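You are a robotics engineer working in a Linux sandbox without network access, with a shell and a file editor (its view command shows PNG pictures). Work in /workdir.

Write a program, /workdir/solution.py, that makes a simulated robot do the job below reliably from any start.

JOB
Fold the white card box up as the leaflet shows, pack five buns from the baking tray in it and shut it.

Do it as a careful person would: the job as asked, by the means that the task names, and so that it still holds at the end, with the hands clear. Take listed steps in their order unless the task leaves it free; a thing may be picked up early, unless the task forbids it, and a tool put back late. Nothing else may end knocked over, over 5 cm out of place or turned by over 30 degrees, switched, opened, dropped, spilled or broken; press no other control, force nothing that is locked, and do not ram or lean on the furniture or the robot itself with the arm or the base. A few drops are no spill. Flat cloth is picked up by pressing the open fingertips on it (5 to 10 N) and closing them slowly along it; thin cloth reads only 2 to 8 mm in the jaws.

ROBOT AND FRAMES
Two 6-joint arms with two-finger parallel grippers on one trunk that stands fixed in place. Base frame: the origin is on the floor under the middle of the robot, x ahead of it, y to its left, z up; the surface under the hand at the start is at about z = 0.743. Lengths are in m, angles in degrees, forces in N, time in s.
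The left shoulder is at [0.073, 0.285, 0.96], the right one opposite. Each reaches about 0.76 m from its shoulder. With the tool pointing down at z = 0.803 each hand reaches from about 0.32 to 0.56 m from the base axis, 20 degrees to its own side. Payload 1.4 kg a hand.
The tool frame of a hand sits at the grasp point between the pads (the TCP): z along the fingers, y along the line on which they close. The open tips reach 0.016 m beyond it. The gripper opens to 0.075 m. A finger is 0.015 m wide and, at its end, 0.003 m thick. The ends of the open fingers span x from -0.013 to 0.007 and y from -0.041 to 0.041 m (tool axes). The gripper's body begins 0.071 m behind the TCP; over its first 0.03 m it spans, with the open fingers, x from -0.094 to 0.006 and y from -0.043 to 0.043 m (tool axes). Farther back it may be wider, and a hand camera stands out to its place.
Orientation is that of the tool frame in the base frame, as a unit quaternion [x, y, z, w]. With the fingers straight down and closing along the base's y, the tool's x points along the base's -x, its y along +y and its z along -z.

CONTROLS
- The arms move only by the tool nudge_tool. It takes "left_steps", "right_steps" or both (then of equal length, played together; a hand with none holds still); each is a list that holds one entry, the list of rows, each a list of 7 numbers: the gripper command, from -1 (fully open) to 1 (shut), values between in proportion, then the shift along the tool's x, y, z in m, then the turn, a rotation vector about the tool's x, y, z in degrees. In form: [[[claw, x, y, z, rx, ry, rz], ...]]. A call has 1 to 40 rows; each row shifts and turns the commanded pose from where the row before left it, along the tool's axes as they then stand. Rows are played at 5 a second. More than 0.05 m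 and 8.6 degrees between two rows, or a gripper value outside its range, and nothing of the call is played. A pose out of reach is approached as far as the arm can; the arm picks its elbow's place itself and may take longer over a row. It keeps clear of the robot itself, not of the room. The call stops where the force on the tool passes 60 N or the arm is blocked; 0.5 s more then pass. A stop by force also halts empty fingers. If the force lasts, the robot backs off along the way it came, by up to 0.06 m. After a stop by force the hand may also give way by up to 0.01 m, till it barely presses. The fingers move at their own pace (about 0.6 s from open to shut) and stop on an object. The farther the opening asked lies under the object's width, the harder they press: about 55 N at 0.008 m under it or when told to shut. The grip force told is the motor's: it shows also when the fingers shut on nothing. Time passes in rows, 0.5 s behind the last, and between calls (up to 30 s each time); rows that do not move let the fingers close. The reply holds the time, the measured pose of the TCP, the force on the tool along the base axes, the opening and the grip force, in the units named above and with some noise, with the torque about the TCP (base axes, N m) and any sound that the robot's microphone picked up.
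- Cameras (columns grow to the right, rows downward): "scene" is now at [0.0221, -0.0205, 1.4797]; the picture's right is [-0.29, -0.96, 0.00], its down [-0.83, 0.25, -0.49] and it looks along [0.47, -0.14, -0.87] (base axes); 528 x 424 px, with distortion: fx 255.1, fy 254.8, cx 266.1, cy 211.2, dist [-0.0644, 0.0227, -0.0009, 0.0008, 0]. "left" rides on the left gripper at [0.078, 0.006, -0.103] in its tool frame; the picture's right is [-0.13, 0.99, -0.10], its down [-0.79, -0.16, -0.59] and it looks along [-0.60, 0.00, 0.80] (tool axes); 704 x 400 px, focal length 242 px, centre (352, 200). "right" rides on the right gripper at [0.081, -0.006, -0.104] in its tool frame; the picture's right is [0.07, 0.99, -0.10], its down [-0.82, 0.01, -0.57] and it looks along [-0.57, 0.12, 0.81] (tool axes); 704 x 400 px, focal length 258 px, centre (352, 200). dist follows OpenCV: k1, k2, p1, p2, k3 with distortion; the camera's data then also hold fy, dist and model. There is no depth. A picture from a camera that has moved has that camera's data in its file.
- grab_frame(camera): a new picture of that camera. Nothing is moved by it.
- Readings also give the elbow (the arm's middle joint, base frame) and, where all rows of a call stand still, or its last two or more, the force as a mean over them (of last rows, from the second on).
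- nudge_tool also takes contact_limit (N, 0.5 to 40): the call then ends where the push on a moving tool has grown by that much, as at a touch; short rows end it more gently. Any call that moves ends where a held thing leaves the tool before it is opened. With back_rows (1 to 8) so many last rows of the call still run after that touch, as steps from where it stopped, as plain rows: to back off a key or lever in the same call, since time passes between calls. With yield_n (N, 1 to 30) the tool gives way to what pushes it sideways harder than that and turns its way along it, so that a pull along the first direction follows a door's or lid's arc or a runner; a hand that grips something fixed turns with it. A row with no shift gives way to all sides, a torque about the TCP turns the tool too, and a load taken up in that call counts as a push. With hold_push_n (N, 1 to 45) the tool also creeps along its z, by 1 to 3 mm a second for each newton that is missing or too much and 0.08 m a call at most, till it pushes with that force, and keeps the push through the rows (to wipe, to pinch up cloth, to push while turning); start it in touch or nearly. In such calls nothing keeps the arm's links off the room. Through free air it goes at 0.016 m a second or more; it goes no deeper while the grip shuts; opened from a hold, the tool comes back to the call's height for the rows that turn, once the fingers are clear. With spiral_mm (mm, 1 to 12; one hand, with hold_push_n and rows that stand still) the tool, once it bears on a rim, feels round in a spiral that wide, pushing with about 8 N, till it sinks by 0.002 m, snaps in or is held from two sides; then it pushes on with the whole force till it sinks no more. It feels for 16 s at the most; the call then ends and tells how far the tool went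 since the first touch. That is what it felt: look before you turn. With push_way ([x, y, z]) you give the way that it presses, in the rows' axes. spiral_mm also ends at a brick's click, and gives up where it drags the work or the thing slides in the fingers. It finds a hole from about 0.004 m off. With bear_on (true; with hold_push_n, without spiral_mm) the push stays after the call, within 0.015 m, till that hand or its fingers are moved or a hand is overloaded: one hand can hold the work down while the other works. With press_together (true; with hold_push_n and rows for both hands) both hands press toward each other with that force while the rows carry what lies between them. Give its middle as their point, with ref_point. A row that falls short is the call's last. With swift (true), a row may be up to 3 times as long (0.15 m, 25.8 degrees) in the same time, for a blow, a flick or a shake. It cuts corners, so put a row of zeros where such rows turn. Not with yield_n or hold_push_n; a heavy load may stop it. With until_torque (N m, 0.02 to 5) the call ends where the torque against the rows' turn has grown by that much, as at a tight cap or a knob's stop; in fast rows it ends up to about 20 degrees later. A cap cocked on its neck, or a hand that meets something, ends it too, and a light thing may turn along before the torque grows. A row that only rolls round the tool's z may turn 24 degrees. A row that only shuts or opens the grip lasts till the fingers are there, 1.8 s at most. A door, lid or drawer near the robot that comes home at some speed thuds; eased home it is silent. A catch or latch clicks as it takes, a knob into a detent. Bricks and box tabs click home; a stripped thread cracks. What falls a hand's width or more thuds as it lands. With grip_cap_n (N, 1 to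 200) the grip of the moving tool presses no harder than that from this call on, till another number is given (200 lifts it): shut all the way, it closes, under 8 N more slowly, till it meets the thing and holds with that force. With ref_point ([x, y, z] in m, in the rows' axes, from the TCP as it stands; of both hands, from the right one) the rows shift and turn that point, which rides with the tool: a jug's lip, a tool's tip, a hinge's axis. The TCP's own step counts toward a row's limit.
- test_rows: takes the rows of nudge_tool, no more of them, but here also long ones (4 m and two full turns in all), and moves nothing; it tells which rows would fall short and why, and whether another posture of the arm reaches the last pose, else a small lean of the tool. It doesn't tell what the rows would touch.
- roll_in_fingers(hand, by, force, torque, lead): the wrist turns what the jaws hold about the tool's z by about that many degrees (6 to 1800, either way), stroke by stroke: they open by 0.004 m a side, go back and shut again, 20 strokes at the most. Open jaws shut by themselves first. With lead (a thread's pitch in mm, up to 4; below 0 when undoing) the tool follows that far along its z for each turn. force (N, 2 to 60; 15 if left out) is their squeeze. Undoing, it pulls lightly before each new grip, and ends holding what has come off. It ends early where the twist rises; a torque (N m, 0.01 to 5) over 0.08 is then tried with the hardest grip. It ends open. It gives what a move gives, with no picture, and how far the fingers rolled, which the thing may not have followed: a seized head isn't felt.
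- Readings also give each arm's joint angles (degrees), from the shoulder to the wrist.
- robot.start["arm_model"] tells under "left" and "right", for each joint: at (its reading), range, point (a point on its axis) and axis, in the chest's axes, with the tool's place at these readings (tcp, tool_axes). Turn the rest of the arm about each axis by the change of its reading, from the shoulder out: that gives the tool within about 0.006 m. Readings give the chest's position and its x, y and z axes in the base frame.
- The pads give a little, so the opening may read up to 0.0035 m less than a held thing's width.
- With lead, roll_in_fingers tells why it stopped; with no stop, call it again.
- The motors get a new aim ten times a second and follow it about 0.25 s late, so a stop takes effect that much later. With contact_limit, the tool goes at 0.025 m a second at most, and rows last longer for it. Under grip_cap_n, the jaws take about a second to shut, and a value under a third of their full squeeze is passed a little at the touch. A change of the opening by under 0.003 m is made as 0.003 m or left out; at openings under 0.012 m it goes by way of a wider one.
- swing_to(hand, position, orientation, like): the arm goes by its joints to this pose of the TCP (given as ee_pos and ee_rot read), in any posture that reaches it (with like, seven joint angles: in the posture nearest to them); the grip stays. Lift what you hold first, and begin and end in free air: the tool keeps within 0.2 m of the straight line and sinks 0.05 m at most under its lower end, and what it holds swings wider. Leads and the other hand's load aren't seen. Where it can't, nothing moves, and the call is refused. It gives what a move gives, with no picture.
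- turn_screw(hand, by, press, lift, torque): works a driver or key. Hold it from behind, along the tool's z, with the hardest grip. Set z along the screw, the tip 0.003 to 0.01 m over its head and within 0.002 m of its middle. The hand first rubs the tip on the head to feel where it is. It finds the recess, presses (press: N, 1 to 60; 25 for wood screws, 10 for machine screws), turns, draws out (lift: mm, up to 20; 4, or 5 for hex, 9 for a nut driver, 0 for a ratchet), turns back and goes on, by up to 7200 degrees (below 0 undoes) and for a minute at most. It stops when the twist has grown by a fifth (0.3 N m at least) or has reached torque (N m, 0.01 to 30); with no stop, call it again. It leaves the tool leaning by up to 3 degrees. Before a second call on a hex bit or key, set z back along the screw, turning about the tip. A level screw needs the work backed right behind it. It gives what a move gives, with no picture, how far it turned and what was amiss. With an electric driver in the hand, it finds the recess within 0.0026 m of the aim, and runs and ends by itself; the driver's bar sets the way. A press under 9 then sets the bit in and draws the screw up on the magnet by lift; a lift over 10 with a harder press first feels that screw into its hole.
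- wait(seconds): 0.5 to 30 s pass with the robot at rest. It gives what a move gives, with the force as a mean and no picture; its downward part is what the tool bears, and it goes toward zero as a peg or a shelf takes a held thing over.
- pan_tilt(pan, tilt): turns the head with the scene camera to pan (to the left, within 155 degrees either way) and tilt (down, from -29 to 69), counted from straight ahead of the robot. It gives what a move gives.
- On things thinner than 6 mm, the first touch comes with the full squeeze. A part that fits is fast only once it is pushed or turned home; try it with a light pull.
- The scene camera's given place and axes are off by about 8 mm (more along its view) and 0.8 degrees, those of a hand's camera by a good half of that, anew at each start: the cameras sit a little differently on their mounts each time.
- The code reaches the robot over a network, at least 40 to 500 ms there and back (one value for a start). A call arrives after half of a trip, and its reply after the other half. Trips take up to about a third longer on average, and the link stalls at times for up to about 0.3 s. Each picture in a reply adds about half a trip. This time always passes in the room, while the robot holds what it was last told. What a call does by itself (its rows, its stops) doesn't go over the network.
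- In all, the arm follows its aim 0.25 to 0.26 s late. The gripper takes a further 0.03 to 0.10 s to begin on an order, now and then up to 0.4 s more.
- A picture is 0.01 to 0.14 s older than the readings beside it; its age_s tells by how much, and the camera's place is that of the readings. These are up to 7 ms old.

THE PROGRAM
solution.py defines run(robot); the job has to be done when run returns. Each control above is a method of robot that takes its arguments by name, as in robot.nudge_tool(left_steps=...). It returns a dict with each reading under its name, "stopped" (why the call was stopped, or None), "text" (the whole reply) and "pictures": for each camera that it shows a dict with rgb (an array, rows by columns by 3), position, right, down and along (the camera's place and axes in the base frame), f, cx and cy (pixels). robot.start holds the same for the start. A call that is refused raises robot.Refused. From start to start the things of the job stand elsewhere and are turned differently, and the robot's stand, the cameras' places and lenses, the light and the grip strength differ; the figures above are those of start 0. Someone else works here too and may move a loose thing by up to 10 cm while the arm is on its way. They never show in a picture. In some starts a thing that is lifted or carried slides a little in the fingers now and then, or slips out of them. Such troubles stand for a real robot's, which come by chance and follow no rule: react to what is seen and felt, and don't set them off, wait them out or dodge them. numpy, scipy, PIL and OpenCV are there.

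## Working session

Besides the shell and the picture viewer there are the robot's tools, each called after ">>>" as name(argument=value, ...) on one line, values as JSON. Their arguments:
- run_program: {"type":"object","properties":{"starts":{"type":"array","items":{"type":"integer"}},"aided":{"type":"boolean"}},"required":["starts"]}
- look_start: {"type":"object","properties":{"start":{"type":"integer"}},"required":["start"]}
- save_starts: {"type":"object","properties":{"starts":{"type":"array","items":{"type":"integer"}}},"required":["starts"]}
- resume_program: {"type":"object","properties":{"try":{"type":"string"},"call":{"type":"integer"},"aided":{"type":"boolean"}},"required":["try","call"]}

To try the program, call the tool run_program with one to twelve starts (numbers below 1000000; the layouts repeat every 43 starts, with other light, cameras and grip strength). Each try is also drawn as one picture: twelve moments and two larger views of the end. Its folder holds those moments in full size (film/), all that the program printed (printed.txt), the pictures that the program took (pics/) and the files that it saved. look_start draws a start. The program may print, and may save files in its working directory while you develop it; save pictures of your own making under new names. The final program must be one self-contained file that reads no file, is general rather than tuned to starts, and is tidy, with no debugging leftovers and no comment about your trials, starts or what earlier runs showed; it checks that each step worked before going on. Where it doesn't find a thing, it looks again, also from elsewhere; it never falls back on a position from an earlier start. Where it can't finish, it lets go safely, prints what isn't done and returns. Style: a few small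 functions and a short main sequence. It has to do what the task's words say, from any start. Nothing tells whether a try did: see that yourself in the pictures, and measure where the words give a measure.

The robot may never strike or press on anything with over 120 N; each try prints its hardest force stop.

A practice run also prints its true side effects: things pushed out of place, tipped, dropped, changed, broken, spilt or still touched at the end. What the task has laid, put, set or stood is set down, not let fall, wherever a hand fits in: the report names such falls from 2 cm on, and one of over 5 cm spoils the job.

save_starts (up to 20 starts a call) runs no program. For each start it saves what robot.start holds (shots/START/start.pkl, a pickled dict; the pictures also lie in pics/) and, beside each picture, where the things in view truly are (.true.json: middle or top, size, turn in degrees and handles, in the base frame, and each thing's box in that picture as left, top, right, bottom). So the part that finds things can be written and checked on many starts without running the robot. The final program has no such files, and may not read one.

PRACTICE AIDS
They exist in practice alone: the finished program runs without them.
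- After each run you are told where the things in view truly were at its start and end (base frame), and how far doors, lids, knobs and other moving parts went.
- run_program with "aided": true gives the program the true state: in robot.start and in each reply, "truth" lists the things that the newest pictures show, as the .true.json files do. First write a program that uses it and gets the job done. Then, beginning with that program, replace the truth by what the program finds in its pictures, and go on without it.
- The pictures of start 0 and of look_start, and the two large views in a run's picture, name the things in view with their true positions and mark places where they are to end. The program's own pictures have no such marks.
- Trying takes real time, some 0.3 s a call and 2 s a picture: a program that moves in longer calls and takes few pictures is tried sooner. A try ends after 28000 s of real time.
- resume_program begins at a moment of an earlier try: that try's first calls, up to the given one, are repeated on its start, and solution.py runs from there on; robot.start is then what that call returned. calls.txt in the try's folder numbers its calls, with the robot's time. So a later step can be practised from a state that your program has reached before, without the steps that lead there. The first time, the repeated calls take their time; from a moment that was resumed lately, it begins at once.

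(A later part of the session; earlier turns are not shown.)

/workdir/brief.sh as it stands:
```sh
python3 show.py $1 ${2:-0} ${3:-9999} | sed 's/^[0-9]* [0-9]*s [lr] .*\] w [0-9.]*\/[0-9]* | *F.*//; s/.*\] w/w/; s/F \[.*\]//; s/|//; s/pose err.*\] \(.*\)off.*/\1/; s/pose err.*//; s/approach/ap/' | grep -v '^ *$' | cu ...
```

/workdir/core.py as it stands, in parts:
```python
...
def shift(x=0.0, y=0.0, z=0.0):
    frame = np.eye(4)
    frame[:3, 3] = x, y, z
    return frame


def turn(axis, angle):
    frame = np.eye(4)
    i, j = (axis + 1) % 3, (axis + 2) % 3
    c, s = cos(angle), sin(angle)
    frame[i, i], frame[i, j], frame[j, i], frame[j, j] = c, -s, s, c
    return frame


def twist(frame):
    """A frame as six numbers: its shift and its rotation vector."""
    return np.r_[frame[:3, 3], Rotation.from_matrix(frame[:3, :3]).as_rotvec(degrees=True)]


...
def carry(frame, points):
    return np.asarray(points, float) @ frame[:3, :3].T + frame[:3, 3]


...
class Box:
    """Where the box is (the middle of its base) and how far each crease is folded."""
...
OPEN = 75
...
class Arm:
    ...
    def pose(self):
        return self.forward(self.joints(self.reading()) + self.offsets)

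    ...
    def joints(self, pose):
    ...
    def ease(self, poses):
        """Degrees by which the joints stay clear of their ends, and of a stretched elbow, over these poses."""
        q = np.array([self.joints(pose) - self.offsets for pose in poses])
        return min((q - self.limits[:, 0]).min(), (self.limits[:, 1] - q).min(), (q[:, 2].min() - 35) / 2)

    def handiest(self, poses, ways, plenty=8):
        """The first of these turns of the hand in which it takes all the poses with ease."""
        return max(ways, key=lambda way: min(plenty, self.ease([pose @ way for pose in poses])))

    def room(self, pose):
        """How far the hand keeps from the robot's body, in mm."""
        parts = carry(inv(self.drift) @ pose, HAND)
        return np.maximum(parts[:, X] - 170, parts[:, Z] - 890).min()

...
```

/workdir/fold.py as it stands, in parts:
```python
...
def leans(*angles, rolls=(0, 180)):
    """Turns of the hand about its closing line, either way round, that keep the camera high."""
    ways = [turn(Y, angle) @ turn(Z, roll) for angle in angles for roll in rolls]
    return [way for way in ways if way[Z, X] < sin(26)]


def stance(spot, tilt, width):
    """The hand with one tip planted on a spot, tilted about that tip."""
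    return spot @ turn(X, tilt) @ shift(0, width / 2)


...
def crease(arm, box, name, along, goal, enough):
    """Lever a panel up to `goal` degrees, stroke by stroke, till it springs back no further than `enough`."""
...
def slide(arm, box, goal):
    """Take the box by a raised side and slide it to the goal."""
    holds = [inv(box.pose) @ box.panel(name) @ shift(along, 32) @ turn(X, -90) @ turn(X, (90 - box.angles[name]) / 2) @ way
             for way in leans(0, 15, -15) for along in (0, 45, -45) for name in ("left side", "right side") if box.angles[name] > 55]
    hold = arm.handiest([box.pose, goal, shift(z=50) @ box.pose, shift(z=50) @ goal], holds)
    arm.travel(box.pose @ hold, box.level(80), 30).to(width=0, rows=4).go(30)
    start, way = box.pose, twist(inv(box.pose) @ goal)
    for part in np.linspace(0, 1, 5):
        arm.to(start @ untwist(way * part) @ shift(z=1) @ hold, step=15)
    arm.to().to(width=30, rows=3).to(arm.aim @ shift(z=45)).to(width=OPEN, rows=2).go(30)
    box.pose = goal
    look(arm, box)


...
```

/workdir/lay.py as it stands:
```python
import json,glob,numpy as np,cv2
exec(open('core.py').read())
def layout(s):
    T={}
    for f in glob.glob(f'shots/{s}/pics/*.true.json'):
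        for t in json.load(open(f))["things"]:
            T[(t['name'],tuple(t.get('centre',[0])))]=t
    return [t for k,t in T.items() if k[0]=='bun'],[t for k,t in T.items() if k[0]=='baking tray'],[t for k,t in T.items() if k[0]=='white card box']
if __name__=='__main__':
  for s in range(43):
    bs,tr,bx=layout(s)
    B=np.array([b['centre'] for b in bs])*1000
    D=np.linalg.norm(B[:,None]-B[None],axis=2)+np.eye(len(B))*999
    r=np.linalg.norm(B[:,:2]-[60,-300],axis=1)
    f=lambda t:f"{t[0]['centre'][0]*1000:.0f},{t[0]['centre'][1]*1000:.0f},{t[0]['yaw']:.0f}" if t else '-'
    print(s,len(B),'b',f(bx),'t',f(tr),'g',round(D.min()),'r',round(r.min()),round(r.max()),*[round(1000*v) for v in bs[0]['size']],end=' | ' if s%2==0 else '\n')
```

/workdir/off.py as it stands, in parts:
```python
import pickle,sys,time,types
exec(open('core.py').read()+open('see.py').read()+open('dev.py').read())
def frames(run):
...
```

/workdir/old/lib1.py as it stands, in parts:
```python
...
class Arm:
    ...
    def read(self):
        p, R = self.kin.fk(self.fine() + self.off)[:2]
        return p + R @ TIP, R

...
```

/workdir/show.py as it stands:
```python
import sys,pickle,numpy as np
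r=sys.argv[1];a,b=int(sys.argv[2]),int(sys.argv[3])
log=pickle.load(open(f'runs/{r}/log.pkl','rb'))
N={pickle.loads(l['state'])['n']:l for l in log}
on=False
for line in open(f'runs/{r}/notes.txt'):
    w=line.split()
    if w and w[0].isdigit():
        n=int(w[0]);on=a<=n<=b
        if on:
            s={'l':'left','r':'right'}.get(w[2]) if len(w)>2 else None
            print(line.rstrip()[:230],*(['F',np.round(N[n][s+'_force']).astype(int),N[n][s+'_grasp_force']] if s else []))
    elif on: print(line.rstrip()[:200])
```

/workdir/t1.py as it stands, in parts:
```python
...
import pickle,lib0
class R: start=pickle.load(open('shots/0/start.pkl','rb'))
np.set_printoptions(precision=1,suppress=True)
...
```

View /workdir/start0/pics/000_scene.png

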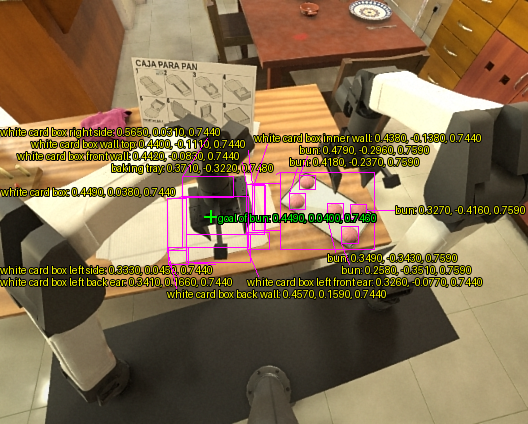

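```bash
cd /workdir && python3 lay.py
```

```text
0 5 b 449,38,-4 t 371,-322,125 g 76 r 204 419 48 50 25 | 1 5 b 439,219,-8 t 429,-183,-9 g 69 r 315 469 48 50 25
2 5 b 338,261,18 t 378,-99,137 g 71 r 264 458 51 53 24 | 3 5 b 416,176,-8 t 468,-168,68 g 75 r 335 513 52 54 25
4 5 b 434,125,23 t 446,-297,-153 g 64 r 332 462 46 48 26 | 5 5 b 449,182,-11 t 482,-221,39 g 76 r 359 497 52 55 26
6 5 b 484,91,15 t 413,-283,-157 g 75 r 289 420 51 54 25 | 7 5 b 414,245,-1 t 461,-153,-12 g 76 r 354 513 52 55 26
8 5 b 441,195,11 t 467,-178,107 g 71 r 338 520 50 53 27 | 9 5 b 345,60,8 t 320,-260,81 g 83 r 176 360 51 54 27
10 5 b 420,288,-35 t 405,-91,0 g 78 r 321 488 53 56 25 | 11 5 b 469,291,7 t - g 63 r 363 552 48 51 27
12 5 b 513,114,1 t 459,-329,-104 g 71 r 293 513 53 56 27 | 13 5 b 370,163,-11 t 420,-190,107 g 76 r 284 476 54 56 28
14 5 b 291,188,-2 t 335,-219,157 g 66 r 189 389 49 52 26 | 15 5 b 338,195,2 t 383,-169,-68 g 67 r 265 447 48 51 24
16 5 b 357,246,-9 t 386,-93,-86 g 68 r 287 493 48 50 25 | 17 5 b 428,292,-8 t - g 76 r 334 471 49 51 25
18 5 b 494,40,-24 t - g 69 r 453 538 53 56 25 | 19 5 b 448,194,-9 t 441,-152,-60 g 70 r 311 507 47 50 26
20 5 b 273,279,8 t 427,-92,-9 g 67 r 343 524 49 51 25 | 21 5 b 466,193,-29 t 430,-175,-124 g 71 r 311 494 51 54 26
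22 5 b 502,280,21 t 458,-120,-115 g 64 r 353 508 47 50 28 | 23 5 b 410,100,1 t 438,-225,-89 g 78 r 288 469 46 48 27
24 5 b 464,272,21 t 443,-153,93 g 70 r 307 515 48 50 27 | 25 5 b 469,213,12 t - g 71 r 363 531 48 50 27
26 5 b 402,148,-10 t - g 72 r 367 535 49 52 26 | 27 5 b 477,-10,2 t 525,-350,4 g 78 r 409 530 47 50 28
28 5 b 538,150,36 t - g 68 r 441 641 53 56 24 | 29 5 b 449,125,10 t 438,-223,-174 g 71 r 334 425 48 51 25
30 5 b 473,163,-16 t - g 73 r 371 527 53 55 25 | 31 5 b 452,213,9 t 460,-134,74 g 66 r 349 521 52 54 25
32 5 b 443,144,1 t 399,-237,105 g 65 r 275 425 46 49 28 | 33 5 b 280,274,4 t 394,-105,-90 g 65 r 300 472 49 52 25
34 5 b 360,313,30 t 439,-156,110 g 64 r 337 493 49 52 26 | 35 5 b 476,144,-10 t 551,-214,-57 g 74 r 409 602 48 50 25
36 5 b 425,320,9 t - g 76 r 362 566 50 53 27 | 37 5 b 503,263,18 t 598,-149,42 g 73 r 507 641 48 50 25
38 5 b 452,233,16 t 382,-166,165 g 82 r 278 432 52 55 27 | 39 5 b 382,194,2 t - g 74 r 286 463 53 56 28
40 5 b 422,95,20 t 533,-212,94 g 79 r 378 556 53 56 27 | 41 5 b 299,170,0 t 375,-180,91 g 78 r 243 435 47 50 26
42 5 b 447,217,-6 t 458,-102,-94 g 65 r 368 531 51 53 28 | 
```

```bash
cd /workdir && df -h . | tail -1; du -sh runs; ls runs/069_start7/pics | head; ls runs/069_start7/pics | wc -l; grep -c grab_frame runs/069_start7/calls.txt; ls -la runs/045_start7; ls runs/045_start7/pics | tail -4;  grep -c grab_frame runs/045_start7/calls.txt; bash brief.sh 045_start7 | cut -c1-1500
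```

```text
/dev/vda        252G  3.3G   78G   4% /
1.7G	runs
693_left.json
693_left.png
694_left.json
694_left.png
695_right.json
695_right.png
728_left.json
728_left.png
8
93
total 46552
drwxr-xr-x  4 agent agent     4096 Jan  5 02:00 .
drwxr-xr-x 97 agent agent     4096 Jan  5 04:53 ..
-rw-r--r--  1 agent agent     9087 Jan  1  1970 calls.txt
drwxr-xr-x  2 agent agent     4096 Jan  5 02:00 film
-rw-r--r--  1 agent agent  1532675 Jan  1  1970 film.png
-rw-r--r--  1 agent agent 46025538 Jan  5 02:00 log.pkl
-rw-r--r--  1 agent agent    13866 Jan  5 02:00 notes.txt
drwxr-xr-x  2 agent agent     4096 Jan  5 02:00 pics
-rw-r--r--  1 agent agent      491 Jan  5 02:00 printed.txt
-rw-r--r--  1 agent agent    56021 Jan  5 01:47 solution.py
452_right.json
452_right.png
455_right.json
455_right.png
64
w 75.0/75 404 232 733 1 Ls68 Rs76 0.0; ap 0.61 ;w 53.6/22 Rs79 1.6;w 43.5/22 Rs114 6.6;w 35.2/22 Rs135 5.2;w 31.7/22 Rs137 RF-6 RB-6 6.0;w 31.5/22 Rs138 5.1;w 74.7/75 Rs81 0.0; look 0.82 ;
## Rs; ap 0.90 ;w 59.8/22 403 232 733 1 Ls73 0.6;w 44.4/22 Ls106 7.6;w 33.8/22 Ls135 9.7;w 30.1/22 Ls139 LF-8 LB-8 7.0;w 29.9/22 LF-10 LB-10 5.2;w 74.7/75 Ls81 0.1; look 0.60 LF 3/0 ; ap 0.87 LF 3/0 ;w 41.6/22 402 232 733 1 Ls121 6.6;w 33.6/22 Ls137 LF-4 LB-4 10.2;w 26.0/22 Ls141 LF-12 LB-12 5.1;w 23.9/22 Ls142 LF-16 LB-16 5.4;w 75.0/75 Ls84 LF-3 LB-3 0.0; look 0.64 Ls 87/84 LF 13/-3 ;
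## sides; calibrate 0.69 Ls 87/84 LF 13/-3 ; look 0.78 Ls 87/84 LF 13/-3 ;w 0.0/0 402 232 735 1 tilt 2 Ls108 29.5;w 0.0/25 402 232 733 1 Ls84 LF-3 29.3; look 0.74 Ls 87/84 ;w 2.3/0 LF-4 38.6;w 2.3/25 402 232 735 1 Ls85 LF141 fw-3 iw2 39.5;w 25.3/25 403 232 733 0 Ls84 LF82 0.1; look 0.77 Ls 87/84 ;w 2.1/0 402 232 733 1 50.9;w 2.1/25 Ls85 51.1; look 0.86 LB 86/82 ;w 0.0/0 402 230 733 0 Ls84 LB82 11.9; look 0.84 Ls 87/84 LB 86/82 ;w 2.1/0 Rs84 50.8;w 2.1/25 RB140 fw-2 51.2;w 25.1/25 401 231 733 0 Rs82 RB82 0.1; look 0.82 Ls 87/84 LB 86/82 ;w 2.1/0 Rs84 47.9;w 3.0/25 432 224 737 -10 tilt 2 RF122 fw-8 iw2 bw2 51.4;w 25.3/25 409 236 733 -3 Rs80 RF70 fw-2 0.1; look 0.83 Ls 87/84 RF 67/70 LB 86/82 ;w 2.3/0 407 237 733 -3 Rs81 RF68 50.7;w 2.1/25 407 236 736 -3 tilt 2 Rs82 RF141 bw-2 50.3;w 25.1/25 407 236 733 -3 Rs81 RF83 0.1; look 0.77 Ls 87/84 RF 79/83 LB 86/82 ;
## ears; ap 0.83 Ls 87/84 RF 79/83 LB 86/82 ;w 64.4/52 wt7 iw7 19.7;w 63.5/52 wt12 iw13 17.8;w 62.1/52 wt15 iw21 8.2;w 59.8/40 iw33 7.1;w 59.8/40 wt14 iw34 5.9;w 75.0/75 iw14 0.0; look 0.68 Ls 87/84 RF 79/83 LB 86/82 iw 19/14 ; ap 0.83 Ls 87/84 RF 79/83 LB 86/82 iw 19/14 ;w 66.9/40 iw15 4.5;w 63.9/40 wt6 iw29 11.0;w 60.0/40 wt11 iw38 10.3;w 55.9/40 wt10 iw50 8.2;w 55.9/40 iw51 7.8;w 74.5/75 iw26 0.1; look 0.57 Ls 87/84 RF 79/83 LB 86/82 iw 18/26 ; ap 0.65 Ls 87/84 RF 79/83 LB 86/82 iw 18/26 ;w 56.6/40 wt4 iw42 9.7;w 52.7/40 wt7 iw53 8.4;w 44.4/40 408 242 733 -3 RF77 RB81 wt6 iw59 5.7;w 44.2/40 iw60 4.9;w 75.0/75 RF76 iw31 0.0; look 0.84 Ls 87/84 RF 79/76 LB 86/82 ; ap 0.84 Ls 87/84 RF 79/76 LB 86/82 ;w 63.7/11 iw33 14.3;w 57.3/11 wt3 iw52 8.1;w 51.3/11 wt6 iw66 6.3;w 41.4/11 wt7 iw84 0.1;w 18.4/11 wt10 iw111 0.2;w 74.5/75 408 243 733 -3 iw71 0.0; look 0.71 Ls 87/84 RF 79/76 LB 86/82 iw 74/71 ; ap 0.80 Ls 87/84 RF 79/76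 LB 86/82 iw 74/71 ;w 39.8/13 wt3 iw86 0.0;w 22.3/13 wt10 iw133 4.5;w 15.6/13 RF78 wt6 iw146 8.4;w 15.6/13 iw147 8.6;w 75.0/75 iw85 0.0; look 0.79 Ls 87/84 LF 84/82 LB 86/82 ;
## inner; ap 0.65 Ls 87/84 LF 84/82 LB 86/82 ;w 64.2/52 wt2 iw95 18.8;w 63.7/52 fw9 wt4 iw100 18.8;w 62.8/52 fw20 wt5 iw101 20.1;w 62.1/52 fw28 11.6;w 61.2/40 fw38 6.8;w 75.0/75 fw15 iw86 0.1; look 0.73 Ls 87/84 LF 84/82 LB 86/82 ; ap 0.67 Ls 87/84 LF 84/82 LB 86/82 ;w 66.2/40 iw87 19.0;w 64.4/40 fw32 iw89 8.7;w 62.6/40 fw44 wt2 5.6;w 60.5/40 Ls83 Rs80 LF83 RF80 fw55 8.3;w 75.0/75 LF82 fw25 iw86 0.0; look 0.79 Ls 87/83 LB 86/82 ;
## front;w 2.3/0 407 244 733 -2 Ls89 32.6;w 75.0/75 401 202 733 -7 Ls85 0.0; look 0.85 LB 86/81 ;w 0.0/0 LB81 28.5;
## pinned;way [ 0. 0. 0. 0. -20. 0.] 7.325215158662196; push [ 0.6 0.8 -1.1];w 75.0/75 Ls84 fw30 0.3; push [ 0.7 1.2 -1.6];w 75.0/75 fw37 0.5; push [ 0.6 1.7 -1.5];w 64.6/65 fw46 1.9; push [ 0.8 3.1 -1.7];w 50.4/50 Ls82 Rs78 LF94 RF93 fw91 1.1; push [ 1.3 5.8 -2.7];w 37.5/38 LF108 RF101 fw93 wt3 iw84 0.7; push [ 1.7 4.8 -3.6];w 33.8/34 LF105 RF99 fw92 0.4; push [ 1.8 3.8 -4.3];w 33.8/32 LF104 0.8; push [ 2.4 3.6 -6.4];w 29.9/30 LF105 RF100 wt4 1.2; push [ 3.1 3.6 -9.5];w 26.5/26 LF106 iw83 1.8; push [ 4. 4.1 -14.1];w 20.9/20 wt6 3.2; push [ 4.8 4.4 -18.9];w 15.0/14 Ls81 RF101 wt7 5.1; push [ 4.5 3.6 -19.1];w 0.0/0 Rs79 LF107 RF102 11.4; push [ 4.2 3.1 -19.3];w 0.0/0 LF106 iw84 11.6; push [ 4. 2.9 -19.4];
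## rolled;w 25.1/25 LF82 RF83 fw53 iw86 0.2;
## off;
```

```bash
cd /workdir && cat > t17.py <<'EOF'
exec(open('off.py').read().replace("open('dev.py').read()","open('fold.py').read()+open('dev.py').read()"))
from lay import layout
S=pickle.load(open('shots/0/start.pkl','rb'))
L=Arm(types.SimpleNamespace(start=S),'left');R=Arm(types.SimpleNamespace(start=S),'right')
for s in range(43):
    b=layout(s)[2][0];box=Box(shift(*np.multiply(1000,b['centre']))@turn(Z,b['yaw']))
    sp=[shift(0, 70, 110) @ turn(Z, -90), shift(40, 20, 120) @ turn(Y, -20) @ turn(Z, 70), shift(-70, 120, 130) @ turn(Y, 15)]
    out=[f"{L.ease([box.pose@p]):.0f}" for p in sp]
    for name,along in (("left side",30),("right side",-30)):
        spot = box.crease(name) @ shift(along, -25, 1.5)
        P=[stance(spot, -3, OPEN), stance(spot, 0, OPEN) @ shift(z=80), stance(spot, 32, OPEN), stance(spot, 32, 20)]
        way=L.handiest(P,leans(0,10,-10,20,-20))
        w2=way@ turn(Y, -5) @ shift(-15)
        out.append(f"{name[0]} {L.ease([p@w2 for p in P]):.0f}/{min(L.room(p@w2) for p in P):.0f} l{np.degrees(np.arcsin(way[X,Z])):.0f}{'r' if way[Y,Y]<0 else ''}")
    print(s,np.round(twist(box.pose)[[0,1,5]]).astype(int),*out,end=' | ' if s%2==0 else '\n')
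EOF
python3 t17.py
```

```text
0 [449  38  -4] 16 25 5 l 4/111 l20 r -6/254 l-20r | 1 [439 219  -8] 28 35 11 l 15/101 l0 r 9/250 l0
2 [338 261  18] 40 35 24 l -2/4 l0 r 25/126 l0 | 3 [416 176  -8] 32 37 14 l 17/78 l0 r 14/227 l0
4 [434 125  23] 29 7 22 l 24/86 l0r r 20/215 l-10 | 5 [449 182 -11] 27 32 8 l 10/113 l0 r 2/268 l-10
6 [484  91  15] 17 14 11 l 16/131 l10r r 2/276 l-20r | 7 [414 245  -1] 32 39 16 l 21/73 l0 r 18/218 l0
8 [441 195  11] 30 31 15 l 18/93 l0r r 9/243 l0r | 9 [345  60   8] 33 8 22 l 31/-1 l0r r 22/141 l0
10 [420 288 -35] -8 32 8 l 24/106 l0 r 16/209 l0r | 11 [469 291   7] 26 31 6 l 9/129 l0 r 1/271 l0r
12 [513 114   1] 10 20 -5 l 2/171 l20 r -11/315 l0 | 13 [370 163 -11] 36 42 18 l 19/34 l0 r 22/184 l0
14 [291 188  -2] 39 36 24 l 10/-48 l0r r 20/96 l0 | 15 [338 195   2] 38 37 22 l 4/-3 l0 r 29/139 l0
16 [357 246  -9] 24 45 21 l 19/19 l0 r 26/169 l0 | 17 [428 292  -8] 17 35 9 l 16/90 l0 r 13/239 l0
18 [494  40 -24] -1 12 -20 l -22/184 l20 r -11/321 l0 | 19 [448 194  -9] 28 33 9 l 12/110 l0 r 5/265 l-10
20 [273 279   8] 35 29 27 l 3/-66 l-10r r 10/69 l0 | 21 [466 193 -29] 10 26 -4 l 5/172 l0r r 1/281 l20
22 [502 280  21] 22 30 9 l 3/170 l0 r 2/291 l-20r | 23 [410 100   1] 28 26 14 l 17/68 l0r r 4/213 l0r
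24 [464 272  21] 28 32 14 l 16/116 l0r r 10/266 l0r | 25 [469 213  12] 26 33 12 l 3/131 l0 r 9/266 l-10r
26 [402 148 -10] 32 37 13 l 17/65 l0 r 14/215 l0 | 27 [477 -10   2] 1 16 -2 l 8/134 l20r r -11/278 l0
28 [538 150  36] 10 0 11 l 22/173 l20r r 8/294 l-20 | 29 [449 125  10] 25 22 12 l 14/102 l0r r 6/247 l-10r
30 [473 163 -16] 21 27 -1 l 3/149 l-10r r -11/292 l0 | 31 [452 213   9] 29 35 14 l 6/112 l0 r 10/254 l0r
32 [443 144   1] 27 34 12 l 4/102 l0 r 6/246 l0r | 33 [280 274   4] 32 31 26 l 4/-63 l-10r r 12/79 l0
34 [360 313  30] 39 32 24 l 20/16 l0r r 30/127 l0 | 35 [476 144 -10] 20 27 1 l 4/145 l20 r -11/289 l0
36 [425 320   9] 30 37 12 l 17/85 l0 r 15/220 l0 | 37 [503 263  18] 21 29 8 l 4/169 l0 r -1/294 l-20r
38 [452 233  16] 30 31 15 l 18/103 l0r r 9/254 l0r | 39 [382 194   2] 37 38 20 l 8/41 l0 r 23/183 l0
40 [422  95  20] 28 5 22 l 24/73 l0r r 20/206 l-10 | 41 [299 170   0] 41 32 25 l 14/-42 l0r r 23/102 l0
42 [447 217  -6] 28 34 9 l 12/108 l0 r 7/260 l-10 | 
```

```bash
cd /workdir && cat > t18.py <<'EOF'
exec(open('off.py').read().replace("open('dev.py').read()","open('fold.py').read()+open('dev.py').read()"))
from lay import layout
S=pickle.load(open('shots/0/start.pkl','rb'))
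L=Arm(types.SimpleNamespace(start=S),'left');R=Arm(types.SimpleNamespace(start=S),'right')
print(R.limits.T)
for lean in (0,10,20,26,30,36,42):
    o=[]
    for z in (750,815):
        rs=[r for r in range(100,760,5) if R.ease([shift(60+r,-300,z)@turn(Y,-lean)])>0]
        o+=[(rs[0],rs[-1],np.round(R.joints(shift(60+rs[-1],-300,z)@turn(Y,-lean))[1:4]))]
    print(lean,*o)
for D in ((375,115,-18),(360,100,-18),(375,150,-15),(375,180,-18),(340,180,-24),(375,180,-30)):
    B=shift(D[0],D[1],742)@turn(Z,D[2])
    print(D,*[[round(R.ease([B@shift(x,y,z)@turn(Z,yaw)@turn(Y,-lean) for z in (7,70)])) for lean in (14,20,26) for yaw in (90,78)] for x,y in ((37,56),(-37,56),(37,-44))])
for s in range(43):
    t=layout(s)[1]
    if t:
        t=t[0];c=carry(shift(*np.multiply(1000,t['centre']))@turn(Z,t['yaw']),[(x*t['size'][0]*500,y*t['size'][1]*500,0) for x in (-1,1) for y in (-1,1)])
        if c[:,1].max()>-20: print(s,np.round(c[np.argsort(-c[:,1])[:2],:2]).astype(int).tolist(),end='; ')
EOF
python3 t18.py
```

```text
[[-148.  -88.    2.  -88.    2. -118.]
 [ 173.  118.  175.   88.  178.  118.]]
0 (100, 480, array([74., 37., 70.])) (100, 470, array([66., 36., 77.]))
10 (100, 525, array([73., 37., 60.])) (100, 515, array([66., 36., 68.]))
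20 (140, 570, array([73., 37., 50.])) (100, 560, array([66., 37., 57.]))
26 (170, 595, array([73., 39., 42.])) (100, 585, array([65., 40., 49.]))
30 (190, 615, array([75., 37., 38.])) (100, 605, array([67., 38., 45.]))
36 (220, 640, array([76., 38., 31.])) (115, 635, array([70., 35., 39.]))
42 (245, 665, array([78., 37., 24.])) (200, 660, array([70., 36., 31.]))
(375, 115, -18) [-11, -11, -11, -11, -1, 2] [-11, -11, -2, -1, 10, 10] [14, 14, 20, 20, 25, 26]
(360, 100, -18) [-11, -11, -4, -2, 9, 10] [-11, -11, 8, 8, 15, 16] [19, 19, 24, 25, 29, 29]
(375, 150, -15) [-11, -11, -11, -11, -11, -11] [-11, -11, -11, -11, -3, -1] [5, 5, 13, 14, 19, 20]
(375, 180, -18) [-11, -11, -11, -11, -11, -11] [-11, -11, -11, -11, -11, -11] [-11, -11, 7, 8, 15, 16]
(340, 180, -24) [-11, -11, -11, -11, -11, -11] [-11, -11, -11, -11, -11, -11] [7, 7, 15, 15, 21, 22]
(375, 180, -30) [-11, -11, -11, -11, -11, -11] [-11, -11, -11, -11, -11, -11] [0, 0, 11, 11, 18, 18]
2 [[412, 61], [536, -54]]; 7 [[406, -2], [573, -37]]; 10 [[316, 40], [494, 40]]; 16 [[515, -3], [246, -22]]; 19 [[507, -19], [292, -143]]; 20 [[369, 57], [528, 32]]; 22 [[372, 15], [617, -99]]; 31 [[359, -17], [608, -88]]; 37 [[573, -2], [454, -109]]; 42 [[338, -10], [590, -28]]; 
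```

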